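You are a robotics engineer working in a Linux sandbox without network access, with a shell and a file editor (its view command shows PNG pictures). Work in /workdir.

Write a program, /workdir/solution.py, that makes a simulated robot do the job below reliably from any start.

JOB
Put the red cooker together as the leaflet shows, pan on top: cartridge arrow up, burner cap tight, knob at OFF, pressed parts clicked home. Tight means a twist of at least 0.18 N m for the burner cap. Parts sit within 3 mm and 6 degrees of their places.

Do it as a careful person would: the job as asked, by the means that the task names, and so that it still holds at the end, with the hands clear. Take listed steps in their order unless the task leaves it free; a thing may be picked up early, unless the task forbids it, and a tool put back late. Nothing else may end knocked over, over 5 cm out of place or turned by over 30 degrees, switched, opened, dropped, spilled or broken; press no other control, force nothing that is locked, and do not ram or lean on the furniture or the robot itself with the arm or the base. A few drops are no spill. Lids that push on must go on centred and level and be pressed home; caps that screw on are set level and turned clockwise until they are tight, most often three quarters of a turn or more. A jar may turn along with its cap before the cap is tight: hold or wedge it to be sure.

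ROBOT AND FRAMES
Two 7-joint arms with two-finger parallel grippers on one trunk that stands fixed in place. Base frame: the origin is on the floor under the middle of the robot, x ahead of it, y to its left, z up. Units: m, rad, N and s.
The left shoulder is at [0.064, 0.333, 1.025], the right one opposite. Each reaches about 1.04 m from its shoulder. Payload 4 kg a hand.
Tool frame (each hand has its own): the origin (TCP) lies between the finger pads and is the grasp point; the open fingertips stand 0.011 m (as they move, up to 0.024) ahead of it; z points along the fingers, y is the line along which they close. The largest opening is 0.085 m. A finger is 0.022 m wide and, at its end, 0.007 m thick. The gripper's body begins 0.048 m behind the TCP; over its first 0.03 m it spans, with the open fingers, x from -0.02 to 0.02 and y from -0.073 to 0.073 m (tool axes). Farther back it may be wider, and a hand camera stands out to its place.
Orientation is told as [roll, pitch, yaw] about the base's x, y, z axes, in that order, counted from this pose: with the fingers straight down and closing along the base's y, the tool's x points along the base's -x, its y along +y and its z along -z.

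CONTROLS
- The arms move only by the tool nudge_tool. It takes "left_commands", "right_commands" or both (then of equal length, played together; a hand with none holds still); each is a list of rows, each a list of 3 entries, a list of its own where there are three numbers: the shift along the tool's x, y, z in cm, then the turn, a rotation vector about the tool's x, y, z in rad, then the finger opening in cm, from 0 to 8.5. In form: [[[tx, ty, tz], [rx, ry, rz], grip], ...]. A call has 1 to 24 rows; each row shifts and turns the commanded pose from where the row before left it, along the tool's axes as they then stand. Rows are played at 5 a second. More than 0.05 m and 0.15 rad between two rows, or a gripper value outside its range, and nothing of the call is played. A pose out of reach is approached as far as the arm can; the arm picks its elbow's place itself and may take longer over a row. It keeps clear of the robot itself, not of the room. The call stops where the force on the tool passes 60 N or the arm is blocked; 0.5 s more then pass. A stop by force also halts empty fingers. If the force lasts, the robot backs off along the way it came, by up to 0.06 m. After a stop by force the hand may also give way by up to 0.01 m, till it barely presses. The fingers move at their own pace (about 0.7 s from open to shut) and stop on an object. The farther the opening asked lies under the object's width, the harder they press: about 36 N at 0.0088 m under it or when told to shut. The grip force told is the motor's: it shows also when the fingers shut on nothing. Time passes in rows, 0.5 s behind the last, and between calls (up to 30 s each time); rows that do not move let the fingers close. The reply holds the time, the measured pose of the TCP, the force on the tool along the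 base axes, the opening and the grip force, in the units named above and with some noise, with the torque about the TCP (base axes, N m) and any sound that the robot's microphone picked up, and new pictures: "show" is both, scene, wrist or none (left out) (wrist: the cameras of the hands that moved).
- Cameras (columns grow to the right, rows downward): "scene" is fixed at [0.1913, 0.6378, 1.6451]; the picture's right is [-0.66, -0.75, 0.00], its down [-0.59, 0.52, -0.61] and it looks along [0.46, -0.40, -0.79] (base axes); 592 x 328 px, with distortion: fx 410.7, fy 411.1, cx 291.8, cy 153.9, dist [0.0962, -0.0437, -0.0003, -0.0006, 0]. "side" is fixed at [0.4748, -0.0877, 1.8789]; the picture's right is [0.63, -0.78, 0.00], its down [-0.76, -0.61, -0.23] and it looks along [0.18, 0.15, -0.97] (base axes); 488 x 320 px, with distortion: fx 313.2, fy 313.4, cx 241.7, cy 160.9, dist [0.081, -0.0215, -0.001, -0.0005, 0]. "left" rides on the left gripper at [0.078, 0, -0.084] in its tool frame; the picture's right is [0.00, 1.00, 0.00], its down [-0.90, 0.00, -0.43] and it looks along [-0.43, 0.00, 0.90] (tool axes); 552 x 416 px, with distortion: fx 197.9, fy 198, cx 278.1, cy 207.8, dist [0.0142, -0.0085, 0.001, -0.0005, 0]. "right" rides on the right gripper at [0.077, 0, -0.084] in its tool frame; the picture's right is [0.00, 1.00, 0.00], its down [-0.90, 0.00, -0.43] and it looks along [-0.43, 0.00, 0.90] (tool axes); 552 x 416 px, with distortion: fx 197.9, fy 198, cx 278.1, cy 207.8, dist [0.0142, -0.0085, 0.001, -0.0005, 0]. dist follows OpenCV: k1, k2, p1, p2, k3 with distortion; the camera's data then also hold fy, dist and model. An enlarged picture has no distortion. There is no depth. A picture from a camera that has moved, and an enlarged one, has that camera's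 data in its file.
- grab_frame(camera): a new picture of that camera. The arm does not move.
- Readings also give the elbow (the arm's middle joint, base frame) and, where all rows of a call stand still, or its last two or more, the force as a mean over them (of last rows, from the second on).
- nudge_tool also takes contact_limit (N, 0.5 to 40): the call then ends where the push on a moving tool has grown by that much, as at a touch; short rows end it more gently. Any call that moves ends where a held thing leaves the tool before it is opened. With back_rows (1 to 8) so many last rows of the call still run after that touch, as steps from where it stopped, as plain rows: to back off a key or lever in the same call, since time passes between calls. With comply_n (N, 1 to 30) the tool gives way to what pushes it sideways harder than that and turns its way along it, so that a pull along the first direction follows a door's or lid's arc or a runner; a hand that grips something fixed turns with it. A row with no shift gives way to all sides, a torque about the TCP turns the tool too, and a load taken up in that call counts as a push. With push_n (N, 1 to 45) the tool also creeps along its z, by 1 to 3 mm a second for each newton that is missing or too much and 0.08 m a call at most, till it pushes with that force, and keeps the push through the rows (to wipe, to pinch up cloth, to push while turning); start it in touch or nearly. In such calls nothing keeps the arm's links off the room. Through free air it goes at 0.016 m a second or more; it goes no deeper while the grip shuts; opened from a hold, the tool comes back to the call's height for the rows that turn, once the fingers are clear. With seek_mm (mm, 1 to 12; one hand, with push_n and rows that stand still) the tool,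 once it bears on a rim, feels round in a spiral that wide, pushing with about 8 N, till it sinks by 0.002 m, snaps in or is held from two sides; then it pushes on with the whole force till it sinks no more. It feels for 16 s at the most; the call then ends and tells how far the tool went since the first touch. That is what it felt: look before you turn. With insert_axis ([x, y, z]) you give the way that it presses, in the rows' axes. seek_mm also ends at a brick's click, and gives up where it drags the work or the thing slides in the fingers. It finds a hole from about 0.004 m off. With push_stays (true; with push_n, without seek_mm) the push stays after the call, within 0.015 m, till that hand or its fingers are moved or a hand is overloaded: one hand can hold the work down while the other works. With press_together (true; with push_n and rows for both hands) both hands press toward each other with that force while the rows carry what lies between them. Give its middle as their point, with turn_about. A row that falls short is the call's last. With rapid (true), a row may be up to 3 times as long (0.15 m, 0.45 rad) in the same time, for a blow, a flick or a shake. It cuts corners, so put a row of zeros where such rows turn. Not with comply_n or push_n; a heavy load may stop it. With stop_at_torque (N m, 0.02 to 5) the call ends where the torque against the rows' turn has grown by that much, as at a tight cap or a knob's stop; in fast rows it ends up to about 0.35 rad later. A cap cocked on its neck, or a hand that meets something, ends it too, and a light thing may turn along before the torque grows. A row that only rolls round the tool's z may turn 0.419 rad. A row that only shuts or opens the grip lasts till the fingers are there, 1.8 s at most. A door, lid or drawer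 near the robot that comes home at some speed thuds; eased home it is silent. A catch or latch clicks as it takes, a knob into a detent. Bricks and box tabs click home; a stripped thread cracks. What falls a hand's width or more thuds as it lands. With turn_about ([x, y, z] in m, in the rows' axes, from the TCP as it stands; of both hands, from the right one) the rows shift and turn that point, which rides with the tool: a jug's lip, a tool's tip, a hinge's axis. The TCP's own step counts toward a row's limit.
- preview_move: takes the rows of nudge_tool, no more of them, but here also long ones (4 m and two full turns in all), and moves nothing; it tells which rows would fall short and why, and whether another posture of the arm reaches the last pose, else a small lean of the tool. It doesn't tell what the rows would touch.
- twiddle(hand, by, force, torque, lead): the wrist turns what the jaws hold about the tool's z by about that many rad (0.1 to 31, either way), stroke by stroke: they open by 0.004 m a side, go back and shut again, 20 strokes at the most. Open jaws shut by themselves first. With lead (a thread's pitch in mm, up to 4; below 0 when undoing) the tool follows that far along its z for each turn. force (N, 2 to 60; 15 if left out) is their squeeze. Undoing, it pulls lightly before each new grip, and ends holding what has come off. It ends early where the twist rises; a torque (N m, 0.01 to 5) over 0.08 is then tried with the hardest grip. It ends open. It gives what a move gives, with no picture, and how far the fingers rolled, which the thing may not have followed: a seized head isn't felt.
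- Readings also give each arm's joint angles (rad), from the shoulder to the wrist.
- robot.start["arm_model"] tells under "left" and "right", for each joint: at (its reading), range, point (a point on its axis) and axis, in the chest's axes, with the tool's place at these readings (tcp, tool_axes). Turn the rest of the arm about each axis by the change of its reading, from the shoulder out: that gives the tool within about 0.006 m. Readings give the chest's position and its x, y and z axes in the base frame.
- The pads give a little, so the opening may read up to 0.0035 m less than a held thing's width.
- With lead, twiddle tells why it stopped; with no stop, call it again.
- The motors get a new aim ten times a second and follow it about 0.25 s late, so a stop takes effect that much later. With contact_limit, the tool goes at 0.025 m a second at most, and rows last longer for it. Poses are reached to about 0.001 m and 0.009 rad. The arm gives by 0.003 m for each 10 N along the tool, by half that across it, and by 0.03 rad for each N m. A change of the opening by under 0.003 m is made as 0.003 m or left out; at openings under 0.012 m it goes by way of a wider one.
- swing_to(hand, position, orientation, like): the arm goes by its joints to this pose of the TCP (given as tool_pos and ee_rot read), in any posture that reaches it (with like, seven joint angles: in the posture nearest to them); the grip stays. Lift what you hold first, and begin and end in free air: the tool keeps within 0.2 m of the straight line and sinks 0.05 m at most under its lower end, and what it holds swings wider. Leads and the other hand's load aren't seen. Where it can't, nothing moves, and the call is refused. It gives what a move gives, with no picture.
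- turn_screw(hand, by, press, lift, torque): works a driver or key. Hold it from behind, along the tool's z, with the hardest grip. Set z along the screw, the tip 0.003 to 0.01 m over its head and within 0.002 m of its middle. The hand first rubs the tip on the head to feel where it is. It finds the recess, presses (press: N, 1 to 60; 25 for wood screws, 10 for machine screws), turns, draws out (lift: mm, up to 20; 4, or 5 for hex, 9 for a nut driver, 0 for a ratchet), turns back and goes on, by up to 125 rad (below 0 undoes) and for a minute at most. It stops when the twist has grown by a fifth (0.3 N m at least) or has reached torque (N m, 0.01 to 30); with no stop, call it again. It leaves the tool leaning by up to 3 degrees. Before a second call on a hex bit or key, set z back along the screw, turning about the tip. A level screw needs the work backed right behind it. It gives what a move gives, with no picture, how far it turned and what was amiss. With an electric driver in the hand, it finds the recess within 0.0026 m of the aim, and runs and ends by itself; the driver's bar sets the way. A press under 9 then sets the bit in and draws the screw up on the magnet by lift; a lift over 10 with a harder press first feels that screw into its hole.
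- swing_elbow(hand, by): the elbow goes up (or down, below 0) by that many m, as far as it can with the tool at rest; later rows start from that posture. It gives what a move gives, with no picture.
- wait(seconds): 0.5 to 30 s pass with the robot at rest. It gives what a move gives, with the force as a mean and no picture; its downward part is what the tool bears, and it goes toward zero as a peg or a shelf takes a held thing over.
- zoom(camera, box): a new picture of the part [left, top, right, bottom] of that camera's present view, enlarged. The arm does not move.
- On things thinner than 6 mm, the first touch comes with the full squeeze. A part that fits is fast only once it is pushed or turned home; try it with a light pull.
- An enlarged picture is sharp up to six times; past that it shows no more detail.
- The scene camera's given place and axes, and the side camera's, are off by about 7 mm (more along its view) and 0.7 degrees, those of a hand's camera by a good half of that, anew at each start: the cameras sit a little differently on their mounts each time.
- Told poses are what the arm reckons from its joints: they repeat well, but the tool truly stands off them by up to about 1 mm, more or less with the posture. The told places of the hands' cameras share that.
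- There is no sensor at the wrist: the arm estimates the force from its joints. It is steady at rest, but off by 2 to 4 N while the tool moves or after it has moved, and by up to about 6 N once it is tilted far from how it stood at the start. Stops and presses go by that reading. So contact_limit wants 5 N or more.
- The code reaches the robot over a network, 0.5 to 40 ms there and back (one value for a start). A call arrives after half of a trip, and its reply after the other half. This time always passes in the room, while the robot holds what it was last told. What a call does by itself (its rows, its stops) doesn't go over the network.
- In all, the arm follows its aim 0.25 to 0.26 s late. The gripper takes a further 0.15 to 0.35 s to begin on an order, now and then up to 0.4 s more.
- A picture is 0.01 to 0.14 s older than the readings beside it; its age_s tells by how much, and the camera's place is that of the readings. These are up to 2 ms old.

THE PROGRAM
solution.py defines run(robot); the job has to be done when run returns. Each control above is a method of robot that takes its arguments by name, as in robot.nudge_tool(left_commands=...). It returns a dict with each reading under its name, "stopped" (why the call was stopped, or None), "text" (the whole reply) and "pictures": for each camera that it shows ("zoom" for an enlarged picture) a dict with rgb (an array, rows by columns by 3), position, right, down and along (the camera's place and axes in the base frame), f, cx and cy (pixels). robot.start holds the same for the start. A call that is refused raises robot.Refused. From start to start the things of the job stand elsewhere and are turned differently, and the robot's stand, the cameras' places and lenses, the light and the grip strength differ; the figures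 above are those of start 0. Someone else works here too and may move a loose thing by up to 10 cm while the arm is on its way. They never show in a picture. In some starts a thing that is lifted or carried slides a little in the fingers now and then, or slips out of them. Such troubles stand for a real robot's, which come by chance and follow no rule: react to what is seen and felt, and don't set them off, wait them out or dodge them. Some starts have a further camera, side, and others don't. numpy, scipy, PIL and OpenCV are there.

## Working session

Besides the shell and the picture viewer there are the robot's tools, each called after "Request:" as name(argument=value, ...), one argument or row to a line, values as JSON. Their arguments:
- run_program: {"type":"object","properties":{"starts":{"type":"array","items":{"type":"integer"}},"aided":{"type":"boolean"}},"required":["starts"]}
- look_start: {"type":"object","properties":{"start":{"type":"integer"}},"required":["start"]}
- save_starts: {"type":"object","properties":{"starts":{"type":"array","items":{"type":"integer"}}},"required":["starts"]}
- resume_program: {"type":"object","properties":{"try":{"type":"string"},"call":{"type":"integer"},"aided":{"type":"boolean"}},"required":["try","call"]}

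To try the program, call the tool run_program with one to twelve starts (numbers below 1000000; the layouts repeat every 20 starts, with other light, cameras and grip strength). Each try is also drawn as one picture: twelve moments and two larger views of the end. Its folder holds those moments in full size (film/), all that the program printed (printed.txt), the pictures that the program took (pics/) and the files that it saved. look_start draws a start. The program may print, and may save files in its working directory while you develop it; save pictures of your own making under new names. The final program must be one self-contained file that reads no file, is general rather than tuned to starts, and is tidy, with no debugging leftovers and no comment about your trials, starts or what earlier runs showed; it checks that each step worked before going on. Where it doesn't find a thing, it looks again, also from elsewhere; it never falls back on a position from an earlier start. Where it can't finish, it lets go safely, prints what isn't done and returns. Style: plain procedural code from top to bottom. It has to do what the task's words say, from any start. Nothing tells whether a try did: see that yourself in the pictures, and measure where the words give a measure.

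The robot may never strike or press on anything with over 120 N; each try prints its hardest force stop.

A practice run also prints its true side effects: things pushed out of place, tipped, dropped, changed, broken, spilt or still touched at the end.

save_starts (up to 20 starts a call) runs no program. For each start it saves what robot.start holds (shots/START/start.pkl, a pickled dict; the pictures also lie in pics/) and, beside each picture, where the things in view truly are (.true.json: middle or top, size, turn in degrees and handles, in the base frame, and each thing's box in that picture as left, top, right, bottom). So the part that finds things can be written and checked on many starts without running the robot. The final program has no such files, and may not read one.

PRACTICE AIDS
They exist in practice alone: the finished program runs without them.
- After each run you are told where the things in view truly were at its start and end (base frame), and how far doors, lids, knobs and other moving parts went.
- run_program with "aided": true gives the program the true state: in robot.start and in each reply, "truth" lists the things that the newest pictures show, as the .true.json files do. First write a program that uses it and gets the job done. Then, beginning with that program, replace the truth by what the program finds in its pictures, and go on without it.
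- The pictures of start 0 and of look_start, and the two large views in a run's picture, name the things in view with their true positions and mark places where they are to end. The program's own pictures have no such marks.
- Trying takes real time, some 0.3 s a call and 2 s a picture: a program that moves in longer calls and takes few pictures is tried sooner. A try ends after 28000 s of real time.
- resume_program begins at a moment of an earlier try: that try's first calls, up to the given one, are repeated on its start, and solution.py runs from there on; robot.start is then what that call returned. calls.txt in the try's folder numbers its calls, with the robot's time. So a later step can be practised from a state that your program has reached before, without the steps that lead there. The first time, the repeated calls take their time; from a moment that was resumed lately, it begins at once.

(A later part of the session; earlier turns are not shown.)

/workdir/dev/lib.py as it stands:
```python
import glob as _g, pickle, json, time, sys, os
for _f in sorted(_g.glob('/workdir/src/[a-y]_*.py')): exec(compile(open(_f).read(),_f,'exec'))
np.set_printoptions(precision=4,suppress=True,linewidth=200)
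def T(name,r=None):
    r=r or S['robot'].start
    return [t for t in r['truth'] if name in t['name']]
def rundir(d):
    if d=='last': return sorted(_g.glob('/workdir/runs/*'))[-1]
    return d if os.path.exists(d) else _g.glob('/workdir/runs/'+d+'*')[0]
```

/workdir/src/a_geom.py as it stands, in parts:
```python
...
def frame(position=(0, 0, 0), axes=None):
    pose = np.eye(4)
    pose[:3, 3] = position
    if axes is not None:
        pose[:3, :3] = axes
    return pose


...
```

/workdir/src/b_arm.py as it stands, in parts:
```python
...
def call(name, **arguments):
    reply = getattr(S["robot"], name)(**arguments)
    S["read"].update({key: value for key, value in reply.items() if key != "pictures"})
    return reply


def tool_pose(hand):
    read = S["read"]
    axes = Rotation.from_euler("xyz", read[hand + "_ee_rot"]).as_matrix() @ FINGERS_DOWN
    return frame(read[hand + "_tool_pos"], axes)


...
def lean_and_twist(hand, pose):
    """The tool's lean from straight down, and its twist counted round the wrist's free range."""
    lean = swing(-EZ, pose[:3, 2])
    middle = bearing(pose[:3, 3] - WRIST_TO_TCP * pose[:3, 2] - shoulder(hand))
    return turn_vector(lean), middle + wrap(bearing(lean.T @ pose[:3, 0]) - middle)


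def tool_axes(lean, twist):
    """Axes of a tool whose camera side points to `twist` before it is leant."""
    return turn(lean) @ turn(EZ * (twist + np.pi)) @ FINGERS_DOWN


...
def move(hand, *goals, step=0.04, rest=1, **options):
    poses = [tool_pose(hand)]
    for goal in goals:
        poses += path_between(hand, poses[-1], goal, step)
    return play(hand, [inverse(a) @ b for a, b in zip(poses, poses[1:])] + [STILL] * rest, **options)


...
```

Request:
run_program(
  starts=[1,2,6,9],
  aided=true,
)

```text
start 1: the program ran to its end; ended at 183 s after 130 calls; force stops 0; side effects: none; picture: runs/009_start1/film.png
truly, at the start (base frame, m): red cooker case middle [0.685, 0.075, 0.794], turned -90.0 degrees; burner drum middle [0.566, 0.539, 0.765], turned 87.0 degrees; square drip plate middle [0.749, 0.5, 0.759], turned -17.0 degrees; pan prong middle [0.815, 0.286, 0.777], turned -90.0 degrees; pan prong middle [0.77, 0.286, 0.777], turned -90.0 degrees; pan prong middle [0.725, 0.286, 0.777], turned -90.0 degrees; pan prong middle [0.68, 0.286, 0.777], turned -90.0 degrees; short orange cartridge middle [0.599, -0.183, 0.786], turned 180.0 degrees; cartridge hood middle [0.76, -0.165, 0.783], turned 90.0 degrees; little custard pan middle [0.734, -0.424, 0.78], turned -161.0 degrees; spark pin middle [0.503, 0.008, 0.749], turned -169.0 degrees; burner cap middle [0.575, 0.415, 0.76], turned -90.0 degrees; pointer knob middle [0.492, 0.346, 0.756], turned 83.0 degrees; lever grip middle [0.585, 0.267, 0.761], turned -33.0 degrees; cooker board middle [0.685, 0.08, 0.763], turned -90.0 degrees
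truly, at the end (base frame, m): red cooker case middle [0.685, 0.075, 0.794], turned -90.0 degrees; burner drum middle [0.566, 0.539, 0.765], turned 87.0 degrees; square drip plate middle [0.749, 0.5, 0.759], turned -17.0 degrees; pan prong middle [0.815, 0.286, 0.777], turned -90.0 degrees; pan prong middle [0.77, 0.286, 0.777], turned -90.0 degrees; pan prong middle [0.725, 0.286, 0.777], turned -90.0 degrees; pan prong middle [0.68, 0.286, 0.777], turned -90.0 degrees; short orange cartridge middle [0.599, -0.183, 0.786], turned 180.0 degrees; cartridge hood middle [0.76, -0.165, 0.783], turned 90.0 degrees; little custard pan middle [0.734, -0.424, 0.78], turned -161.0 degrees; spark pin middle [0.503, 0.008, 0.749], turned -169.0 degrees; burner cap middle [0.575, 0.415, 0.76], turned -90.0 degrees; pointer knob middle [0.492, 0.346, 0.756], turned 83.0 degrees; lever grip middle [0.585, 0.267, 0.761], turned -33.0 degrees
go 1.0 [0.1 0.5 0.2] [-5.  2. -2.] drift [-0.   0.  -0.2] [0. 0. 0.]
go 1.0 [-0.1 -0.6 -0.1] [-2. -0.  2.] drift [-0.2  0.1 -0.1] [0. 0. 0.]
go 1.0 [1.4 0.  0.4] [-2. -0.  2.] drift [ 0.1 -0.2 -0.2] [0. 0. 0.]
go 0.19 [-0.2 -0.1  0.4] [ 8.  2. -4.] drift [ 0.4  0.1 -0.3] [-2.  0.  0.]
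go 0.53 [0.5 0.2 0.2] [ 3. -1.  3.] drift [-0.2  0.1 -0.3] [-1.7  0.7  2.1]
go 1.0 [-0.1  0.5  0.2] [-3.  2. -2.] drift [0. 0. 0.] [0. 0. 0.]
go 1.0 [-0.8 -0.1  0.7] [-2.  4. -2.] drift [ 0.1  0.3 -0.2] [-0. -0.  2.]
go -0.46 [ 0.5  0.4 -0.1] [-3.  2. -0.] drift [ 0.5  0.  -0.2] [ 0.  -2.   0.1]
go 1.0 [0.1 0.1 0.1] [-1.  4.  4.] drift [-0.1 -0.  -0.3] [0. 0. 0.]
go 0.63 [-0.2 -1.1 -0.3] [ 1. -2.  1.] drift [-0.1  0.1  0. ] [0. 0. 0.]
go 1.0 [ 183.7 -320.1   25.3] [ 139. -125. 1567.] drift [-0.1 -0.1  0.2] [0. 0. 0.]
go 0.02 [0.1 0.1 1. ] [ 2.  1. -3.] drift [ 0.4 -0.2 -0.2] [0. 0. 0.]
go -1.18 [-0.1 -0.2  0. ] [-2. -1.  1.] drift [-0.1 -0.5 -0.3] [0. 0. 0.]
go -0.17 [-0.6  0.1  1.2] [-2. -3.  2.] drift [ 0.1  0.  -0. ] [-1.2 -0.3  1.6]
go -1.19 [-0.4 -0.7 -0.1] [ 1. -1. -3.] drift [ 0.1 -0.1 -0.2] [0. 0. 0.]
go -2.04 [ 46.    9.7 -57.5] [-4. -1. -0.] drift [0. 0. 0.] [0.  1.  0.2]
go -0.8 [-0.7  1.1  0.1] [-2. -5. -1.] drift [ 0.1 -0.3 -0.3] [0. 0. 0.]
go -0.32 [-0.8  1.   0.4] [-2. -2. -5.] drift [ 0.3 -0.  -0.2] [ 0.8 -2.2  1.2]
go -1.15 [-0.7  0.4  0.1] [2. 0. 3.] drift [ 0.2 -0.1  0.1] [0. 0. 0.]
go -0.12 [0.1 0.3 0.4] [1. 4. 1.] drift [ 0.1  0.1 -0.2] [-1.2 -2.2  1.2]
go -1.0 [-0.4 -0.1 -0.1] [ 0. -3. -3.] drift [ 0.  -0.1 -0.3] [ 0.  -0.5 -0.9]
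go -0.64 [-0.3  0.2 -0.1] [-3. -1.  2.] drift [-0.   0.1 -0.1] [ 1. -0. -0.]
go 0.22 [-0.1 -0.2  0.1] [-2.  1. -2.] drift [-0.1 -0.   0. ] [ 0.1  0.9 -2.7]
go -0.61 [-1.3  0.2  1.3] [ 2. -1.  4.] drift [ 0.3  0.3 -0.5] [ 2.  0. -0.]
go 0.46 [-0.1  0.2  0. ] [1. 5. 1.] drift [-0.1 -0.3 -0.3] [0. 0. 0.]
go 1.0 [-0.4  0.8 -0.6] [ 0.  0. -2.] drift [0.1 0.  0.1] [0. 0. 2.]
go -0.62 [-0.2 -0.2 -0.2] [-1. -2.  2.] drift [ 0.   0.1 -0.1] [0. 0. 0.]
go -0.44 [ 0.1 -0.6  0. ] [ 0. -1. -2.] drift [-0.   0.1  0. ] [0. 0. 0.]
go -0.59 [-0.2 -0.6  0.1] [-2. -3.  1.] drift [-0.   0.1 -0.1] [1. 0. 0.]
go 0.38 [ 0.1 -0.7  0.3] [ 2. -1. -2.] drift [-0.   0.2  0.1] [0. 0. 0.]
go -0.59 [ 0.  -0.2 -0.2] [ 3. -3.  8.] drift [-0.1  0.1  0. ] [0. 0. 0.]
go 0.26 [ 1.1 -0.1  0.1] [ 5.  2. -3.] drift [-0.2 -0.1 -0.3] [ 0.  -0.5 -0.9]






























 130.67258667945862 182.6

start 2: the program ran to its end; ended at 180 s after 128 calls; force stops 0; side effects: none; picture: runs/009_start2/film.png
truly, at the start (base frame, m): red cooker case middle [0.695, 0.084, 0.794], turned -90.0 degrees; burner drum middle [0.614, 0.536, 0.765], turned -172.0 degrees; square drip plate middle [0.758, 0.449, 0.759], turned -90.0 degrees; pan prong middle [0.827, 0.294, 0.777], turned -90.0 degrees; pan prong middle [0.782, 0.294, 0.777], turned -90.0 degrees; pan prong middle [0.737, 0.295, 0.777], turned -90.0 degrees; pan prong middle [0.692, 0.295, 0.777], turned -90.0 degrees; short orange cartridge middle [0.608, -0.173, 0.786], turned 180.0 degrees; cartridge hood middle [0.768, -0.157, 0.783], turned 90.0 degrees; little custard pan middle [0.726, -0.406, 0.781], turned -5.0 degrees; spark pin middle [0.516, 0.235, 0.75], turned -113.0 degrees; burner cap middle [0.53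, 0.452, 0.759], turned 41.0 degrees; pointer knob middle [0.535, 0.333, 0.766], turned -79.0 degrees; lever grip middle [0.522, 0.184, 0.752], turned 89.0 degrees; cooker board middle [0.695, 0.089, 0.763], turned -90.0 degrees
truly, at the end (base frame, m): red cooker case middle [0.695, 0.084, 0.794], turned -90.0 degrees; burner drum middle [0.614, 0.536, 0.765], turned -172.0 degrees; square drip plate middle [0.758, 0.449, 0.759], turned -90.0 degrees; pan prong middle [0.827, 0.294, 0.777], turned -90.0 degrees; pan prong middle [0.782, 0.294, 0.777], turned -90.0 degrees; pan prong middle [0.737, 0.295, 0.777], turned -90.0 degrees; pan prong middle [0.692, 0.295, 0.777], turned -90.0 degrees; short orange cartridge middle [0.608, -0.173, 0.786], turned 180.0 degrees; cartridge hood middle [0.768, -0.157, 0.783], turned 90.0 degrees; little custard pan middle [0.726, -0.406, 0.781], turned -5.0 degrees; spark pin middle [0.516, 0.235, 0.75], turned -113.0 degrees; burner cap middle [0.53, 0.452, 0.759], turned 41.0 degrees; pointer knob middle [0.535, 0.333, 0.766], turned -79.0 degrees; lever grip middle [0.522, 0.184, 0.752], turned 89.0 degrees
go 1.0 [-0.1  0.4 -0.5] [-1.  1.  1.] drift [0.2 0.1 0.3] [0. 0. 0.]
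go 1.0 [-0.3  0.2 -0.4] [-0.  4.  0.] drift [-0.2 -0.1  0. ] [0. 0. 0.]
go 1.0 [1.1 0.3 0.7] [ 0. -3. -2.] drift [-0.1 -0.2  0.1] [-0. -2.  0.]
go 0.17 [-0.8 -0.6  0.2] [3. 2. 5.] drift [ 0.4 -0.  -0.3] [0. 0. 0.]
go 0.58 [-0.2 -0.2  0.3] [ 3. -2. -7.] drift [-0.   0.  -0.3] [0. 0. 0.]
go 1.0 [-0.5 -0.1  0.7] [-1. -2.  5.] drift [-0.  -0.  -0.1] [0. 0. 0.]
go 1.0 [-1.   0.1  1.2] [-4.  3. -2.] drift [ 0.1  0.1 -0.1] [-0. -0.  1.]
go -0.43 [ 0.4  1.1 -0.1] [-6. -0.  4.] drift [ 0.3 -0.1 -0.1] [0. 0. 0.]
go 1.0 [ 0.4 -0.   0.9] [-8.  2. -5.] drift [-0.   0.1 -0.3] [0. 0. 0.]
go 0.35 [ 0.1  0.5 -0.2] [-5.  3. -0.] drift [-0.1  0.  -0.2] [ 2. -0. -0.]
go 1.0 [ 192.7 -328.3   56.8] [ 130. -125. 1567.] drift [ 0.1 -0.1  0.2] [0. 0. 0.]
go -1.36 [ 1.3 -0.3  0.5] [-1. -5.  1.] drift [ 0.3 -0.2 -0. ] [ 3.2  0.3 -1.6]
go -0.94 [0.8 2.1 0.3] [3. 2. 0.] drift [-0.2 -0.3 -0.2] [-0.  -0.9  0.5]
go -0.98 [-0.6  0.2  0.1] [-2. -1. -4.] drift [ 0.3 -0.  -0. ] [ 2.  0. -0.]
go -1.04 [-0.  -0.4 -0.1] [-3. -1.  0.] drift [-0.2 -0.3 -0.2] [ 1.  -0.5 -0.9]
go -1.12 [ 0.7 -0.1  0.9] [-5.  6.  4.] drift [-0.1 -0.   0.1] [1. 0. 0.]
go -1.16 [-0.2 -0.  -0.3] [-4. -3.  2.] drift [-0.   0.1  0. ] [ 1.1  0.9 -2.7]
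go -0.97 [ 0.1  0.  -0.3] [-2. -1.  3.] drift [-0.  -0.3  0.2] [ 0.8 -0.3  1.6]
go -1.16 [0.5 0.4 0.4] [-0.  3. -6.] drift [-0.1 -0.2 -0.1] [0. 0. 0.]
go -0.38 [-0.4 -0.2  0.1] [ 4.  1. -2.] drift [ 0.4 -0.1 -0.3] [1. 0. 0.]
go -0.75 [ 0.   0.6 -0.6] [-2. -1. -0.] drift [-0.  -0.3 -0.2] [0. 0. 0.]
go -0.63 [-0.4  0.  -0.2] [-2.  0. -0.] drift [-0.   0.2  0.1] [ 0.8 -0.3  1.6]
go 0.24 [-0.3 -0.3 -0.4] [ 3. -1. -3.] drift [0.1 0.1 0.1] [0. 0. 0.]
go -0.53 [-0.3 -0.5  0.5] [-1.  4.  3.] drift [ 0.1  0.1 -0. ] [-0.  -2.  -0.3]
go 0.58 [0.1 1.1 0.4] [-5. -1.  5.] drift [ 0.  -0.3 -0.4] [0. 0. 0.]
go 1.0 [0.4 0.3 0.4] [-6.  2.  0.] drift [0.2 0.1 0. ] [ 0.   0.  -0.8]
go -0.65 [-0.3 -0.7  0.7] [-2. -2.  1.] drift [ 0.4  0.2 -0.2] [-0.6 -0.1  0.8]
go -0.4 [-0.4 -0.1 -0. ] [ 2. -3. -0.] drift [-0.1 -0.1 -0.2] [0. 0. 0.]
go -0.56 [0.5 0.5 0.5] [ 3.  2. -2.] drift [ 0.1  0.  -0.1] [ 0.8 -0.3  1.6]
go 0.43 [-0.1  0.4 -1.1] [-2.  9. -4.] drift [0.1 0.2 0. ] [ 0.1 -0.9 -1.8]
go -0.62 [-0.4 -1.4  0.8] [ 6. -1.  8.] drift [-0.2 -0.   0.2] [2. 0. 0.]
go 0.21 [ 1.1 -0.8 -0.2] [-0.  6. -3.] drift [-0.1 -0.  -0. ] [0. 0. 0.]






























 130.61661410331726 180.4

start 6: the program ran to its end; ended at 180 s after 129 calls; force stops 0; side effects: none; picture: runs/009_start6/film.png
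truly, at the start (base frame, m): red cooker case middle [0.691, 0.08, 0.794], turned -91.0 degrees; burner drum middle [0.521, 0.566, 0.759], turned 30.0 degrees; square drip plate middle [0.771, 0.514, 0.759], turned -158.0 degrees; pan prong middle [0.823, 0.29, 0.777], turned -91.0 degrees; pan prong middle [0.778, 0.29, 0.777], turned -91.0 degrees; pan prong middle [0.733, 0.291, 0.777], turned -91.0 degrees; pan prong middle [0.688, 0.291, 0.777], turned -91.0 degrees; short orange cartridge middle [0.603, -0.177, 0.786], turned 179.0 degrees; cartridge hood middle [0.764, -0.161, 0.783], turned 89.0 degrees; little custard pan middle [0.756, -0.374, 0.801], turned -73.0 degrees; spark pin middle [0.846, 0.268, 0.758], turned 144.0 degrees; burner cap middle [0.584, 0.421, 0.76], turned -91.0 degrees; pointer knob middle [0.512, 0.235, 0.76], turned -148.0 degrees; lever grip middle [0.516, 0.081, 0.749], turned -91.0 degrees; cooker board middle [0.691, 0.085, 0.763], turned -91.0 degrees
truly, at the end (base frame, m): red cooker case middle [0.691, 0.08, 0.794], turned -91.0 degrees; burner drum middle [0.521, 0.566, 0.759], turned 30.0 degrees; square drip plate middle [0.771, 0.514, 0.759], turned -158.0 degrees; pan prong middle [0.823, 0.29, 0.777], turned -91.0 degrees; pan prong middle [0.778, 0.29, 0.777], turned -91.0 degrees; pan prong middle [0.733, 0.291, 0.777], turned -91.0 degrees; pan prong middle [0.688, 0.291, 0.777], turned -91.0 degrees; short orange cartridge middle [0.603, -0.177, 0.786], turned 179.0 degrees; cartridge hood middle [0.764, -0.161, 0.783], turned 89.0 degrees; little custard pan middle [0.756, -0.374, 0.801], turned -73.0 degrees; spark pin middle [0.846, 0.268, 0.758], turned 144.0 degrees; burner cap middle [0.584, 0.421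, 0.76], turned -91.0 degrees; pointer knob middle [0.512, 0.235, 0.76], turned -148.0 degrees; lever grip middle [0.516, 0.081, 0.749], turned -91.0 degrees
go 1.0 [ 1.1  0.3 -0.1] [-1.  1.  0.] drift [-0.   0.  -0.3] [-0.  1.  0.]
go 1.0 [-0.1 -0.5 -0.2] [ 3.  2. -4.] drift [-0.   0.1  0.1] [0. 0. 0.]
go 1.0 [-1.1  0.  -1. ] [ 0. -1.  5.] drift [ 0.1 -0.1 -0.2] [0. 0. 0.]
go 0.17 [-0.2  0.2 -0.3] [-4. -1. -1.] drift [ 0.5  0.  -0.2] [ 1.2  0.  -1.6]
go 0.56 [0.4 0.  1.2] [-6.  2. -4.] drift [-0.1  0.1 -0.2] [-1.7 -2.3  1.7]
go 1.0 [ 0.2 -0.5 -0.2] [-1.  9. -2.] drift [ 0.1 -0.1  0. ] [0. 0. 0.]
go 1.0 [-0.1  0.1 -1.9] [ 3.  3. -4.] drift [0.1 0.1 0.1] [2. 0. 0.]
go -0.44 [ 0.1 -0.8 -0.4] [-0.  2. -2.] drift [ 0.3  0.1 -0.1] [0. 0. 0.]
go 1.0 [-0.1  0.   0.3] [0. 5. 6.] drift [-0.   0.1 -0.3] [-1.  0.  0.]
go 0.41 [ 0.2  0.  -0.8] [ 2.  1. -2.] drift [0.  0.1 0.3] [0. 0. 0.]
go 1.0 [ 190.7 -325.3   46.1] [ 136. -125. 1564.] drift [-0.   0.1 -0.2] [0. 0. 0.]
go -0.64 [-0.3  0.4 -0.8] [-5. -0.  0.] drift [ 0.1  0.2 -0. ] [-0.  -2.  -0.4]
go 0.55 [ 0.7 -0.   1. ] [ 4. -2. -2.] drift [-0.1 -0.1 -0.1] [0. 0. 0.]
go -0.3 [ 0.  -0.7 -0.7] [-1.  0.  4.] drift [ 0.4 -0.1 -0.1] [1. 0. 0.]
go -1.2 [-0.3  0.4  0.1] [-7.  1.  2.] drift [-0.1  0.  -0. ] [0. 0. 0.]
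go -1.37 [ 16.    3.4 -20.5] [-1.  4. -4.] drift [-0.1  0.1  0.1] [0. 0. 0.]
go -1.05 [-0.5  0.2 -0.5] [0. 2. 4.] drift [-0.1  0.2  0.1] [0. 0. 0.]
go -0.06 [ 0.   0.4 -1. ] [ 4. -4.  0.] drift [-0.1 -0.   0.1] [1. 0. 0.]
go -1.09 [0.1 0.2 0.6] [ 1. -1. -5.] drift [-0.2  0.1 -0.2] [0. 0. 0.]
go -0.36 [0.2 0.4 0.6] [-3.  4.  3.] drift [ 0.2 -0.1 -0.1] [ 2. -0. -0.]
go -1.16 [-0.5 -0.3 -0.1] [-3.  2.  1.] drift [ 0.1 -0.1 -0.3] [ 0.  -0.5 -0.9]
go -0.55 [0.  0.6 0.4] [-0. -3.  2.] drift [ 0.2  0.1 -0.2] [0. 0. 0.]
go 0.41 [-0.3  0.3  0.2] [-2.  1. -3.] drift [-0.1 -0.3 -0.2] [0. 0. 0.]
go -0.56 [-0.3 -0.   0.7] [0. 3. 1.] drift [ 0.1  0.1 -0.1] [-1.2 -0.3  1.6]
go 0.56 [-0.2  0.3 -0.1] [ 2. -2.  1.] drift [-0.1 -0.2 -0.1] [0. 0. 0.]
go 1.0 [0.3 0.7 0.1] [ 0.  0. -6.] drift [0.2 0.  0.1] [0. 0. 2.]
go -0.63 [ 0.3  0.5 -0.2] [-1. -3. -1.] drift [ 0.1  0.  -0.1] [0. 0. 0.]
go -0.41 [-0.7 -0.   0.5] [-0.  1.  1.] drift [ 0.1 -0.3 -0.3] [ 0.   1.3 -1.8]
go -0.57 [-0.5  0.3 -0.2] [ 2. -4.  7.] drift [ 0.3  0.1 -0.2] [0. 0. 0.]
go 0.42 [-0.5 -0.4  0.1] [ 4.  4. -3.] drift [ 0.  -0.1  0. ] [0. 0. 0.]
go -0.39 [-0.2  0.5  1. ] [ 7. -0. -4.] drift [ 0.  -0.1 -0. ] [0. 0. 0.]
go 0.55 [ 0.1  0.2 -0.3] [-0.  1.  2.] drift [-0.1 -0.1 -0.2] [ 2. -0. -0.]






























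 128.504554271698 180.1

start 9: the program ran to its end; ended at 180 s after 129 calls; force stops 0; side effects: none; picture: runs/009_start9/film.png
truly, at the start (base frame, m): red cooker case middle [0.677, 0.125, 0.794], turned -89.0 degrees; burner drum middle [0.554, 0.6, 0.761], turned 3.0 degrees; square drip plate middle [0.733, 0.491, 0.759], turned -89.0 degrees; pan prong middle [0.804, 0.338, 0.777], turned -89.0 degrees; pan prong middle [0.759, 0.337, 0.777], turned -89.0 degrees; pan prong middle [0.714, 0.336, 0.777], turned -89.0 degrees; pan prong middle [0.669, 0.336, 0.777], turned -89.0 degrees; short orange cartridge middle [0.595, -0.134, 0.786], turned -179.0 degrees; cartridge hood middle [0.755, -0.114, 0.783], turned 91.0 degrees; little custard pan middle [0.766, -0.315, 0.801], turned -158.0 degrees; spark pin middle [0.69, 0.337, 0.758], turned 151.0 degrees; burner cap middle [0.511, 0.458, 0.76], turned -105.0 degrees; pointer knob middle [0.581, 0.392, 0.766], turned 47.0 degrees; lever grip middle [0.558, 0.338, 0.761], turned 71.0 degrees; cooker board middle [0.677, 0.13, 0.763], turned -89.0 degrees
truly, at the end (base frame, m): red cooker case middle [0.677, 0.125, 0.794], turned -89.0 degrees; burner drum middle [0.554, 0.6, 0.761], turned 3.0 degrees; square drip plate middle [0.733, 0.491, 0.759], turned -89.0 degrees; pan prong middle [0.804, 0.338, 0.777], turned -89.0 degrees; pan prong middle [0.759, 0.337, 0.777], turned -89.0 degrees; pan prong middle [0.714, 0.336, 0.777], turned -89.0 degrees; pan prong middle [0.669, 0.336, 0.777], turned -89.0 degrees; short orange cartridge middle [0.595, -0.134, 0.786], turned -179.0 degrees; cartridge hood middle [0.755, -0.114, 0.783], turned 91.0 degrees;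 little custard pan middle [0.766, -0.315, 0.801], turned -158.0 degrees; spark pin middle [0.69, 0.337, 0.758], turned 151.0 degrees; burner cap middle [0.511, 0.458, 0.76], turned -105.0 degrees; pointer knob middle [0.581, 0.392, 0.766], turned 47.0 degrees; lever grip middle [0.558, 0.338, 0.761], turned 71.0 degrees
go 1.0 [ 0.5  0.2 -0.3] [-6. -0.  1.] drift [-0.1  0.1 -0.1] [-0.  2.  0.]
go 1.0 [-0.4  1.1  1.1] [ 1. -3.  5.] drift [-0.   0.1 -0.3] [ 2.  2. -0.]
go 1.0 [ 0.6 -0.  -2. ] [-6. -0.  0.] drift [-0.1  0.1  0.2] [0. 0. 0.]
go -0.09 [-0.1 -0.3 -0.8] [ 1. -0.  1.] drift [0.1 0.1 0.1] [0. 0. 0.]
go 0.71 [0.2 0.4 0.1] [ 2. -1. -1.] drift [-0.1 -0.  -0.3] [-2.  0. -0.]
go 1.0 [-0.2  0.2  1.3] [-4. -2.  0.] drift [-0.  -0.  -0.2] [0. 0. 0.]
go 1.0 [ 0.  -0.3  0.1] [-4.  3. -2.] drift [0.1 0.2 0.2] [-0. -2.  2.]
go -0.57 [ 1.2 -0.3 -0.7] [-3.  1.  3.] drift [ 0.1  0.2 -0.2] [-0.  -2.   0.1]
go 1.0 [-0.9 -0.4  0.2] [-8.  9. -1.] drift [-0.   0.1 -0.2] [ 0.  -1.  -0.3]
go 0.26 [-0.2  0.5 -0.2] [ 7. -1.  4.] drift [0.1 0.  0.4] [0. 0. 0.]
go 1.0 [ 176.1 -369.5   57.3] [ 136. -122. 1571.] drift [0.  0.  0.1] [0. 0. 0.]
go -0.47 [-1.1 -0.6  0.5] [ 3. -3. -2.] drift [ 0.6 -0.2 -0.3] [0.  2.  0.3]
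go -0.64 [ 0.7 -0.1 -0.4] [ 2. -0. -1.] drift [-0.   0.2  0.2] [0. 0. 0.]
go -0.8 [ 0.4 -1.1  0.2] [-1.  1.  2.] drift [-0.2  0.1  0.1] [ 2. -0.  0.]
go -1.18 [ 0.4 -0.6 -0. ] [-1.  1. -0.] drift [0. 0. 0.] [0. 0. 0.]
go -0.27 [-0.6 -0.3  0.6] [-4. -3. -1.] drift [ 0.3 -0.  -0.2] [ 2.  0. -0.]
go -1.14 [1.2 0.1 0.2] [-2.  2. -0.] drift [-0.2 -0.3 -0.3] [ 2. -0. -0.]
go -1.36 [-0.3 -1.  -0.5] [ 2. -1. -1.] drift [ 0.1  0.2 -0. ] [-1.2 -0.3  1.6]
go -1.11 [-0.5  0.8  0. ] [ 2. -1.  2.] drift [ 0.2 -0.3 -0.3] [0. 0. 0.]
go -0.15 [-0.5 -0.2  0.4] [ 1. -1. -2.] drift [ 0.1  0.  -0.2] [2. 0. 0.]
go -0.95 [ 0.6  0.1 -0.1] [0. 1. 1.] drift [0.1 0.1 0.1] [0. 0. 0.]
go -0.68 [ 0.2 -0.4 -0.2] [ 1.  1. -4.] drift [ 0.3  0.1 -0.4] [-0.   1.   0.2]
go 0.13 [ 0.4 -0.2 -0. ] [-3. -1.  3.] drift [-0.1  0.1  0.1] [0. 0. 0.]
go -0.66 [-0.6 -0.  -0.8] [-3.  1. -4.] drift [ 0.4  0.3 -0.2] [0. 0. 0.]
go 0.38 [-0.1  0.7  1.5] [ 2. -7.  2.] drift [-0.1 -0.6 -0.6] [0. 0. 0.]
go 1.0 [ 0.1 -1.1  0.2] [-3.  2.  4.] drift [0.2 0.1 0.1] [ 0. -2. -0.]
go -0.65 [ 0.3  0.2 -0.4] [ 5. -2. -1.] drift [ 0.1  0.  -0.1] [0. 0. 0.]
go -0.38 [ 0.  -0.   0.2] [2. 5. 1.] drift [-0.1  0.  -0. ] [ 0.  -0.5 -0.9]
go -0.55 [-0.1 -0.2  0.1] [-2.  1. -0.] drift [ 0.2  0.2 -0.3] [1.4 1.8 1.1]
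go 0.45 [ 0.2 -0.1 -0.2] [-1.  3.  4.] drift [-0.  -0.2 -0. ] [ 0.1 -0.9 -1.8]
go -0.36 [ 0.2 -0.   0.2] [ 3.  1. -3.] drift [-0.  -0.1  0.1] [-1.2 -0.3  1.6]
go 0.6 [-0.2  0.7  0.1] [ 0. -1.  0.] drift [ 0.  -0.1 -0.3] [-0.   2.2 -0. ]






























 126.50054502487183 179.9
```

```bash
cd /workdir; ls runs; head -40 runs/009*/printed.txt
```

```text
002_start1
003_start0
004_start0
005_start0
006_start3
007_start3
008_start3
009_start1
009_start2
009_start6
009_start9
==> runs/009_start1/printed.txt <==
go 1.0 [0.1 0.5 0.2] [-5.  2. -2.] drift [-0.   0.  -0.2] [0. 0. 0.]
go 1.0 [-0.1 -0.6 -0.1] [-2. -0.  2.] drift [-0.2  0.1 -0.1] [0. 0. 0.]
go 1.0 [1.4 0.  0.4] [-2. -0.  2.] drift [ 0.1 -0.2 -0.2] [0. 0. 0.]
go 0.19 [-0.2 -0.1  0.4] [ 8.  2. -4.] drift [ 0.4  0.1 -0.3] [-2.  0.  0.]
go 0.53 [0.5 0.2 0.2] [ 3. -1.  3.] drift [-0.2  0.1 -0.3] [-1.7  0.7  2.1]
go 1.0 [-0.1  0.5  0.2] [-3.  2. -2.] drift [0. 0. 0.] [0. 0. 0.]
go 1.0 [-0.8 -0.1  0.7] [-2.  4. -2.] drift [ 0.1  0.3 -0.2] [-0. -0.  2.]
go -0.46 [ 0.5  0.4 -0.1] [-3.  2. -0.] drift [ 0.5  0.  -0.2] [ 0.  -2.   0.1]
go 1.0 [0.1 0.1 0.1] [-1.  4.  4.] drift [-0.1 -0.  -0.3] [0. 0. 0.]
go 0.63 [-0.2 -1.1 -0.3] [ 1. -2.  1.] drift [-0.1  0.1  0. ] [0. 0. 0.]
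go 1.0 [ 183.7 -320.1   25.3] [ 139. -125. 1567.] drift [-0.1 -0.1  0.2] [0. 0. 0.]
go 0.02 [0.1 0.1 1. ] [ 2.  1. -3.] drift [ 0.4 -0.2 -0.2] [0. 0. 0.]
go -1.18 [-0.1 -0.2  0. ] [-2. -1.  1.] drift [-0.1 -0.5 -0.3] [0. 0. 0.]
go -0.17 [-0.6  0.1  1.2] [-2. -3.  2.] drift [ 0.1  0.  -0. ] [-1.2 -0.3  1.6]
go -1.19 [-0.4 -0.7 -0.1] [ 1. -1. -3.] drift [ 0.1 -0.1 -0.2] [0. 0. 0.]
go -2.04 [ 46.    9.7 -57.5] [-4. -1. -0.] drift [0. 0. 0.] [0.  1.  0.2]
go -0.8 [-0.7  1.1  0.1] [-2. -5. -1.] drift [ 0.1 -0.3 -0.3] [0. 0. 0.]
go -0.32 [-0.8  1.   0.4] [-2. -2. -5.] drift [ 0.3 -0.  -0.2] [ 0.8 -2.2  1.2]
go -1.15 [-0.7  0.4  0.1] [2. 0. 3.] drift [ 0.2 -0.1  0.1] [0. 0. 0.]
go -0.12 [0.1 0.3 0.4] [1. 4. 1.] drift [ 0.1  0.1 -0.2] [-1.2 -2.2  1.2]
go -1.0 [-0.4 -0.1 -0.1] [ 0. -3. -3.] drift [ 0.  -0.1 -0.3] [ 0.  -0.5 -0.9]
go -0.64 [-0.3  0.2 -0.1] [-3. -1.  2.] drift [-0.   0.1 -0.1] [ 1. -0. -0.]
go 0.22 [-0.1 -0.2  0.1] [-2.  1. -2.] drift [-0.1 -0.   0. ] [ 0.1  0.9 -2.7]
go -0.61 [-1.3  0.2  1.3] [ 2. -1.  4.] drift [ 0.3  0.3 -0.5] [ 2.  0. -0.]
go 0.46 [-0.1  0.2  0. ] [1. 5. 1.] drift [-0.1 -0.3 -0.3] [0. 0. 0.]
go 1.0 [-0.4  0.8 -0.6] [ 0.  0. -2.] drift [0.1 0.  0.1] [0. 0. 2.]
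go -0.62 [-0.2 -0.2 -0.2] [-1. -2.  2.] drift [ 0.   0.1 -0.1] [0. 0. 0.]
go -0.44 [ 0.1 -0.6  0. ] [ 0. -1. -2.] drift [-0.   0.1  0. ] [0. 0. 0.]
go -0.59 [-0.2 -0.6  0.1] [-2. -3.  1.] drift [-0.   0.1 -0.1] [1. 0. 0.]
go 0.38 [ 0.1 -0.7  0.3] [ 2. -1. -2.] drift [-0.   0.2  0.1] [0. 0. 0.]
go -0.59 [ 0.  -0.2 -0.2] [ 3. -3.  8.] drift [-0.1  0.1  0. ] [0. 0. 0.]
go 0.26 [ 1.1 -0.1  0.1] [ 5.  2. -3.] drift [-0.2 -0.1 -0.3] [ 0.  -0.5 -0.9]









==> runs/009_start2/printed.txt <==
go 1.0 [-0.1  0.4 -0.5] [-1.  1.  1.] drift [0.2 0.1 0.3] [0. 0. 0.]
go 1.0 [-0.3  0.2 -0.4] [-0.  4.  0.] drift [-0.2 -0.1  0. ] [0. 0. 0.]
go 1.0 [1.1 0.3 0.7] [ 0. -3. -2.] drift [-0.1 -0.2  0.1] [-0. -2.  0.]
go 0.17 [-0.8 -0.6  0.2] [3. 2. 5.] drift [ 0.4 -0.  -0.3] [0. 0. 0.]
go 0.58 [-0.2 -0.2  0.3] [ 3. -2. -7.] drift [-0.   0.  -0.3] [0. 0. 0.]
go 1.0 [-0.5 -0.1  0.7] [-1. -2.  5.] drift [-0.  -0.  -0.1] [0. 0. 0.]
go 1.0 [-1.   0.1  1.2] [-4.  3. -2.] drift [ 0.1  0.1 -0.1] [-0. -0.  1.]
go -0.43 [ 0.4  1.1 -0.1] [-6. -0.  4.] drift [ 0.3 -0.1 -0.1] [0. 0. 0.]
go 1.0 [ 0.4 -0.   0.9] [-8.  2. -5.] drift [-0.   0.1 -0.3] [0. 0. 0.]
go 0.35 [ 0.1  0.5 -0.2] [-5.  3. -0.] drift [-0.1  0.  -0.2] [ 2. -0. -0.]
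go 1.0 [ 192.7 -328.3   56.8] [ 130. -125. 1567.] drift [ 0.1 -0.1  0.2] [0. 0. 0.]
go -1.36 [ 1.3 -0.3  0.5] [-1. -5.  1.] drift [ 0.3 -0.2 -0. ] [ 3.2  0.3 -1.6]
go -0.94 [0.8 2.1 0.3] [3. 2. 0.] drift [-0.2 -0.3 -0.2] [-0.  -0.9  0.5]
go -0.98 [-0.6  0.2  0.1] [-2. -1. -4.] drift [ 0.3 -0.  -0. ] [ 2.  0. -0.]
go -1.04 [-0.  -0.4 -0.1] [-3. -1.  0.] drift [-0.2 -0.3 -0.2] [ 1.  -0.5 -0.9]
go -1.12 [ 0.7 -0.1  0.9] [-5.  6.  4.] drift [-0.1 -0.   0.1] [1. 0. 0.]
go -1.16 [-0.2 -0.  -0.3] [-4. -3.  2.] drift [-0.   0.1  0. ] [ 1.1  0.9 -2.7]
go -0.97 [ 0.1  0.  -0.3] [-2. -1.  3.] drift [-0.  -0.3  0.2] [ 0.8 -0.3  1.6]
go -1.16 [0.5 0.4 0.4] [-0.  3. -6.] drift [-0.1 -0.2 -0.1] [0. 0. 0.]
go -0.38 [-0.4 -0.2  0.1] [ 4.  1. -2.] drift [ 0.4 -0.1 -0.3] [1. 0. 0.]
go -0.75 [ 0.   0.6 -0.6] [-2. -1. -0.] drift [-0.  -0.3 -0.2] [0. 0. 0.]
go -0.63 [-0.4  0.  -0.2] [-2.  0. -0.] drift [-0.   0.2  0.1] [ 0.8 -0.3  1.6]
go 0.24 [-0.3 -0.3 -0.4] [ 3. -1. -3.] drift [0.1 0.1 0.1] [0. 0. 0.]
go -0.53 [-0.3 -0.5  0.5] [-1.  4.  3.] drift [ 0.1  0.1 -0. ] [-0.  -2.  -0.3]
go 0.58 [0.1 1.1 0.4] [-5. -1.  5.] drift [ 0.  -0.3 -0.4] [0. 0. 0.]
go 1.0 [0.4 0.3 0.4] [-6.  2.  0.] drift [0.2 0.1 0. ] [ 0.   0.  -0.8]
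go -0.65 [-0.3 -0.7  0.7] [-2. -2.  1.] drift [ 0.4  0.2 -0.2] [-0.6 -0.1  0.8]
go -0.4 [-0.4 -0.1 -0. ] [ 2. -3. -0.] drift [-0.1 -0.1 -0.2] [0. 0. 0.]
go -0.56 [0.5 0.5 0.5] [ 3.  2. -2.] drift [ 0.1  0.  -0.1] [ 0.8 -0.3  1.6]
go 0.43 [-0.1  0.4 -1.1] [-2.  9. -4.] drift [0.1 0.2 0. ] [ 0.1 -0.9 -1.8]
go -0.62 [-0.4 -1.4  0.8] [ 6. -1.  8.] drift [-0.2 -0.   0.2] [2. 0. 0.]
go 0.21 [ 1.1 -0.8 -0.2] [-0.  6. -3.] drift [-0.1 -0.  -0. ] [0. 0. 0.]









==> runs/009_start6/printed.txt <==
go 1.0 [ 1.1  0.3 -0.1] [-1.  1.  0.] drift [-0.   0.  -0.3] [-0.  1.  0.]
go 1.0 [-0.1 -0.5 -0.2] [ 3.  2. -4.] drift [-0.   0.1  0.1] [0. 0. 0.]
go 1.0 [-1.1  0.  -1. ] [ 0. -1.  5.] drift [ 0.1 -0.1 -0.2] [0. 0. 0.]
go 0.17 [-0.2  0.2 -0.3] [-4. -1. -1.] drift [ 0.5  0.  -0.2] [ 1.2  0.  -1.6]
go 0.56 [0.4 0.  1.2] [-6.  2. -4.] drift [-0.1  0.1 -0.2] [-1.7 -2.3  1.7]
go 1.0 [ 0.2 -0.5 -0.2] [-1.  9. -2.] drift [ 0.1 -0.1  0. ] [0. 0. 0.]
go 1.0 [-0.1  0.1 -1.9] [ 3.  3. -4.] drift [0.1 0.1 0.1] [2. 0. 0.]
go -0.44 [ 0.1 -0.8 -0.4] [-0.  2. -2.] drift [ 0.3  0.1 -0.1] [0. 0. 0.]
go 1.0 [-0.1  0.   0.3] [0. 5. 6.] drift [-0.   0.1 -0.3] [-1.  0.  0.]
go 0.41 [ 0.2  0.  -0.8] [ 2.  1. -2.] drift [0.  0.1 0.3] [0. 0. 0.]
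go 1.0 [ 190.7 -325.3   46.1] [ 136. -125. 1564.] drift [-0.   0.1 -0.2] [0. 0. 0.]
go -0.64 [-0.3  0.4 -0.8] [-5. -0.  0.] drift [ 0.1  0.2 -0. ] [-0.  -2.  -0.4]
go 0.55 [ 0.7 -0.   1. ] [ 4. -2. -2.] drift [-0.1 -0.1 -0.1] [0. 0. 0.]
go -0.3 [ 0.  -0.7 -0.7] [-1.  0.  4.] drift [ 0.4 -0.1 -0.1] [1. 0. 0.]
go -1.2 [-0.3  0.4  0.1] [-7.  1.  2.] drift [-0.1  0.  -0. ] [0. 0. 0.]
go -1.37 [ 16.    3.4 -20.5] [-1.  4. -4.] drift [-0.1  0.1  0.1] [0. 0. 0.]
go -1.05 [-0.5  0.2 -0.5] [0. 2. 4.] drift [-0.1  0.2  0.1] [0. 0. 0.]
go -0.06 [ 0.   0.4 -1. ] [ 4. -4.  0.] drift [-0.1 -0.   0.1] [1. 0. 0.]
go -1.09 [0.1 0.2 0.6] [ 1. -1. -5.] drift [-0.2  0.1 -0.2] [0. 0. 0.]
go -0.36 [0.2 0.4 0.6] [-3.  4.  3.] drift [ 0.2 -0.1 -0.1] [ 2. -0. -0.]
go -1.16 [-0.5 -0.3 -0.1] [-3.  2.  1.] drift [ 0.1 -0.1 -0.3] [ 0.  -0.5 -0.9]
go -0.55 [0.  0.6 0.4] [-0. -3.  2.] drift [ 0.2  0.1 -0.2] [0. 0. 0.]
go 0.41 [-0.3  0.3  0.2] [-2.  1. -3.] drift [-0.1 -0.3 -0.2] [0. 0. 0.]
go -0.56 [-0.3 -0.   0.7] [0. 3. 1.] drift [ 0.1  0.1 -0.1] [-1.2 -0.3  1.6]
go 0.56 [-0.2  0.3 -0.1] [ 2. -2.  1.] drift [-0.1 -0.2 -0.1] [0. 0. 0.]
go 1.0 [0.3 0.7 0.1] [ 0.  0. -6.] drift [0.2 0.  0.1] [0. 0. 2.]
go -0.63 [ 0.3  0.5 -0.2] [-1. -3. -1.] drift [ 0.1  0.  -0.1] [0. 0. 0.]
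go -0.41 [-0.7 -0.   0.5] [-0.  1.  1.] drift [ 0.1 -0.3 -0.3] [ 0.   1.3 -1.8]
go -0.57 [-0.5  0.3 -0.2] [ 2. -4.  7.] drift [ 0.3  0.1 -0.2] [0. 0. 0.]
go 0.42 [-0.5 -0.4  0.1] [ 4.  4. -3.] drift [ 0.  -0.1  0. ] [0. 0. 0.]
go -0.39 [-0.2  0.5  1. ] [ 7. -0. -4.] drift [ 0.  -0.1 -0. ] [0. 0. 0.]
go 0.55 [ 0.1  0.2 -0.3] [-0.  1.  2.] drift [-0.1 -0.1 -0.2] [ 2. -0. -0.]









==> runs/009_start9/printed.txt <==
go 1.0 [ 0.5  0.2 -0.3] [-6. -0.  1.] drift [-0.1  0.1 -0.1] [-0.  2.  0.]
go 1.0 [-0.4  1.1  1.1] [ 1. -3.  5.] drift [-0.   0.1 -0.3] [ 2.  2. -0.]
go 1.0 [ 0.6 -0.  -2. ] [-6. -0.  0.] drift [-0.1  0.1  0.2] [0. 0. 0.]
go -0.09 [-0.1 -0.3 -0.8] [ 1. -0.  1.] drift [0.1 0.1 0.1] [0. 0. 0.]
go 0.71 [0.2 0.4 0.1] [ 2. -1. -1.] drift [-0.1 -0.  -0.3] [-2.  0. -0.]
go 1.0 [-0.2  0.2  1.3] [-4. -2.  0.] drift [-0.  -0.  -0.2] [0. 0. 0.]
go 1.0 [ 0.  -0.3  0.1] [-4.  3. -2.] drift [0.1 0.2 0.2] [-0. -2.  2.]
go -0.57 [ 1.2 -0.3 -0.7] [-3.  1.  3.] drift [ 0.1  0.2 -0.2] [-0.  -2.   0.1]
go 1.0 [-0.9 -0.4  0.2] [-8.  9. -1.] drift [-0.   0.1 -0.2] [ 0.  -1.  -0.3]
go 0.26 [-0.2  0.5 -0.2] [ 7. -1.  4.] drift [0.1 0.  0.4] [0. 0. 0.]
go 1.0 [ 176.1 -369.5   57.3] [ 136. -122. 1571.] drift [0.  0.  0.1] [0. 0. 0.]
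go -0.47 [-1.1 -0.6  0.5] [ 3. -3. -2.] drift [ 0.6 -0.2 -0.3] [0.  2.  0.3]
go -0.64 [ 0.7 -0.1 -0.4] [ 2. -0. -1.] drift [-0.   0.2  0.2] [0. 0. 0.]
go -0.8 [ 0.4 -1.1  0.2] [-1.  1.  2.] drift [-0.2  0.1  0.1] [ 2. -0.  0.]
go -1.18 [ 0.4 -0.6 -0. ] [-1.  1. -0.] drift [0. 0. 0.] [0. 0. 0.]
go -0.27 [-0.6 -0.3  0.6] [-4. -3. -1.] drift [ 0.3 -0.  -0.2] [ 2.  0. -0.]
go -1.14 [1.2 0.1 0.2] [-2.  2. -0.] drift [-0.2 -0.3 -0.3] [ 2. -0. -0.]
go -1.36 [-0.3 -1.  -0.5] [ 2. -1. -1.] drift [ 0.1  0.2 -0. ] [-1.2 -0.3  1.6]
go -1.11 [-0.5  0.8  0. ] [ 2. -1.  2.] drift [ 0.2 -0.3 -0.3] [0. 0. 0.]
go -0.15 [-0.5 -0.2  0.4] [ 1. -1. -2.] drift [ 0.1  0.  -0.2] [2. 0. 0.]
go -0.95 [ 0.6  0.1 -0.1] [0. 1. 1.] drift [0.1 0.1 0.1] [0. 0. 0.]
go -0.68 [ 0.2 -0.4 -0.2] [ 1.  1. -4.] drift [ 0.3  0.1 -0.4] [-0.   1.   0.2]
go 0.13 [ 0.4 -0.2 -0. ] [-3. -1.  3.] drift [-0.1  0.1  0.1] [0. 0. 0.]
go -0.66 [-0.6 -0.  -0.8] [-3.  1. -4.] drift [ 0.4  0.3 -0.2] [0. 0. 0.]
go 0.38 [-0.1  0.7  1.5] [ 2. -7.  2.] drift [-0.1 -0.6 -0.6] [0. 0. 0.]
go 1.0 [ 0.1 -1.1  0.2] [-3.  2.  4.] drift [0.2 0.1 0.1] [ 0. -2. -0.]
go -0.65 [ 0.3  0.2 -0.4] [ 5. -2. -1.] drift [ 0.1  0.  -0.1] [0. 0. 0.]
go -0.38 [ 0.  -0.   0.2] [2. 5. 1.] drift [-0.1  0.  -0. ] [ 0.  -0.5 -0.9]
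go -0.55 [-0.1 -0.2  0.1] [-2.  1. -0.] drift [ 0.2  0.2 -0.3] [1.4 1.8 1.1]
go 0.45 [ 0.2 -0.1 -0.2] [-1.  3.  4.] drift [-0.  -0.2 -0. ] [ 0.1 -0.9 -1.8]
go -0.36 [ 0.2 -0.   0.2] [ 3.  1. -3.] drift [-0.  -0.1  0.1] [-1.2 -0.3  1.6]
go 0.6 [-0.2  0.7  0.1] [ 0. -1.  0.] drift [ 0.  -0.1 -0.3] [-0.   2.2 -0. ]
```

```bash
cd /workdir; sed -n 55,68p runs/009_start1/calls.txt | cut -c1-420; ls runs/009_start1
```

```text
55 61.4 s nudge_tool
56 61.4 s zoom
57 61.4 s zoom
58 61.5 s zoom
59 66.8 s nudge_tool
60 70.1 s nudge_tool
61 70.9 s nudge_tool
62 70.9 s zoom
63 70.9 s zoom
64 71.0 s zoom
65 72.8 s nudge_tool
66 73.5 s nudge_tool
67 77.8 s nudge_tool
68 78.5 s nudge_tool
calls.txt
film
film.png
pics
printed.txt
solution.py
views.pkl
```

```bash
cd /workdir; cp solution.py dev/collect.py; cat > solution.py <<'E'
exec(open('/workdir/dev/lib.py').read())
def run(robot):
    print(list(robot.start.keys()))
    S.update(robot=robot,read=dict(robot.start),grip={'left':.085,'right':.085})
    call('wait',seconds=0.5)
    h='right'; A=tool_pose(h); P=frame([0.5,-0.35,1.05],tool_axes(np.zeros(3),0)); print(A,S['read']['right_joint angles'],lean_and_twist(h,A))
    r=move(h,frame([*A[:2,3],1.05],A[:3,:3]),P); print(r['text'])
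E
```

```text
(no output)
```

Request:
resume_program(
  try="009_start1",
  call=61,
)

```text
start 1: the program ran to its end; ended at 74 s after 2 calls; force stops 0; side effects: none; picture: runs/010_start1/film.png
truly, at the start (base frame, m): red cooker case middle [0.685, 0.075, 0.794], turned -90.0 degrees; burner drum middle [0.566, 0.539, 0.765], turned 87.0 degrees; square drip plate middle [0.749, 0.5, 0.759], turned -17.0 degrees; pan prong middle [0.815, 0.286, 0.777], turned -90.0 degrees; pan prong middle [0.77, 0.286, 0.777], turned -90.0 degrees; pan prong middle [0.725, 0.286, 0.777], turned -90.0 degrees; pan prong middle [0.68, 0.286, 0.777], turned -90.0 degrees; short orange cartridge middle [0.599, -0.183, 0.786], turned 180.0 degrees; cartridge hood middle [0.76, -0.165, 0.783], turned 90.0 degrees; little custard pan middle [0.734, -0.424, 0.78], turned -161.0 degrees; spark pin middle [0.503, 0.008, 0.749], turned -169.0 degrees; burner cap middle [0.575, 0.415, 0.76], turned -90.0 degrees; pointer knob middle [0.492, 0.346, 0.756], turned 83.0 degrees; lever grip middle [0.585, 0.267, 0.761], turned -33.0 degrees; cooker board middle [0.685, 0.08, 0.763], turned -90.0 degrees
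truly, at the end (base frame, m): red cooker case middle [0.685, 0.075, 0.794], turned -90.0 degrees; burner drum middle [0.566, 0.539, 0.765], turned 87.0 degrees; square drip plate middle [0.749, 0.5, 0.759], turned -17.0 degrees; pan prong middle [0.815, 0.286, 0.777], turned -90.0 degrees; pan prong middle [0.77, 0.286, 0.777], turned -90.0 degrees; pan prong middle [0.725, 0.286, 0.777], turned -90.0 degrees; pan prong middle [0.68, 0.286, 0.777], turned -90.0 degrees; short orange cartridge middle [0.599, -0.183, 0.786], turned 180.0 degrees; cartridge hood middle [0.76, -0.165, 0.783], turned 90.0 degrees; little custard pan middle [0.734, -0.424, 0.78], turned -161.0 degrees; spark pin middle [0.503, 0.008, 0.749], turned -169.0 degrees; burner cap middle [0.575, 0.415, 0.76], turned -90.0 degrees; pointer knob middle [0.492, 0.346, 0.756], turned 83.0 degrees; lever grip middle [0.585, 0.267, 0.761], turned -33.0 degrees; cooker board middle [0.685, 0.08, 0.763], turned -90.0 degrees; cooker leaflet middle [0.987, 0.086, 0.873], turned -84.0 degrees
['stopped', 'text', 't', 'left_tool_pos', 'left_ee_rot', 'left_contact_force', 'left_mean force', 'left_wrist_torque', 'left_width', 'left_grip_force', 'left_joint angles', 'left_elbow', 'right_tool_pos', 'right_ee_rot', 'right_contact_force', 'right_mean force', 'right_wrist_torque', 'right_width', 'right_grip_force', 'right_joint angles', 'right_elbow', "right joints allow a turn about the tool's z of", 'chest position', 'chest axes', 'pictures', 'arm_model']
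[[ 0.0002 -1.      0.002   0.6855]
 [-0.9859  0.0001  0.1672 -0.0301]
 [-0.1672 -0.002  -0.9859  0.9451]
 [ 0.      0.      0.      1.    ]] [0.417, 1.016, 0.171, 0.545, -0.302, 1.532, -1.899] (array([ 0.168, -0.002,  0.   ]), np.float64(-1.5707610498999536))
t: 73.8
left_tool_pos: [0.4993, 0.4497, 1.0491]
left_ee_rot: [0.002, 0.004, -3.142]
left_contact_force: [-0.6, 0.8, -1.1]
left_wrist_torque: [-0.09, -0.02, -0.12]
left_width: 0.0851
left_grip_force: 0.1
left_joint angles: [-0.328, 0.358, -0.084, 1.408, 0.026, 1.374, 0.244]
left_elbow: [0.197, 0.382, 1.4191]
right_tool_pos: [0.6838, -0.0301, 1.0246]
right_ee_rot: [-0.009, -0.167, 1.571]
right_contact_force: [0.8, -2.1, -0.8]
right_wrist_torque: [0.21, 0.15, -0.04]
right_width: 0.0851
right_grip_force: 0.2
right_joint angles: [0.38, 1.124, 0.166, 0.037, -0.325, 1.906, -2.005]
right_elbow: [0.415, -0.1939, 1.205]
right hand out of reach, approached as far as the arm can: row 3 (row 3: joint 4 at its end (1 is at the shoulder); short by 0.025 m and 0.0 rad)
right joints allow a turn about the tool's z of: [1.047, -5.061]
chest position: [-0.0001, -0.0001, 1.0248]
chest axes: [[1.0, 0.0, 0.0], [0.0, 1.0, 0.0], [0.0, 0.0, 1.0]]
```

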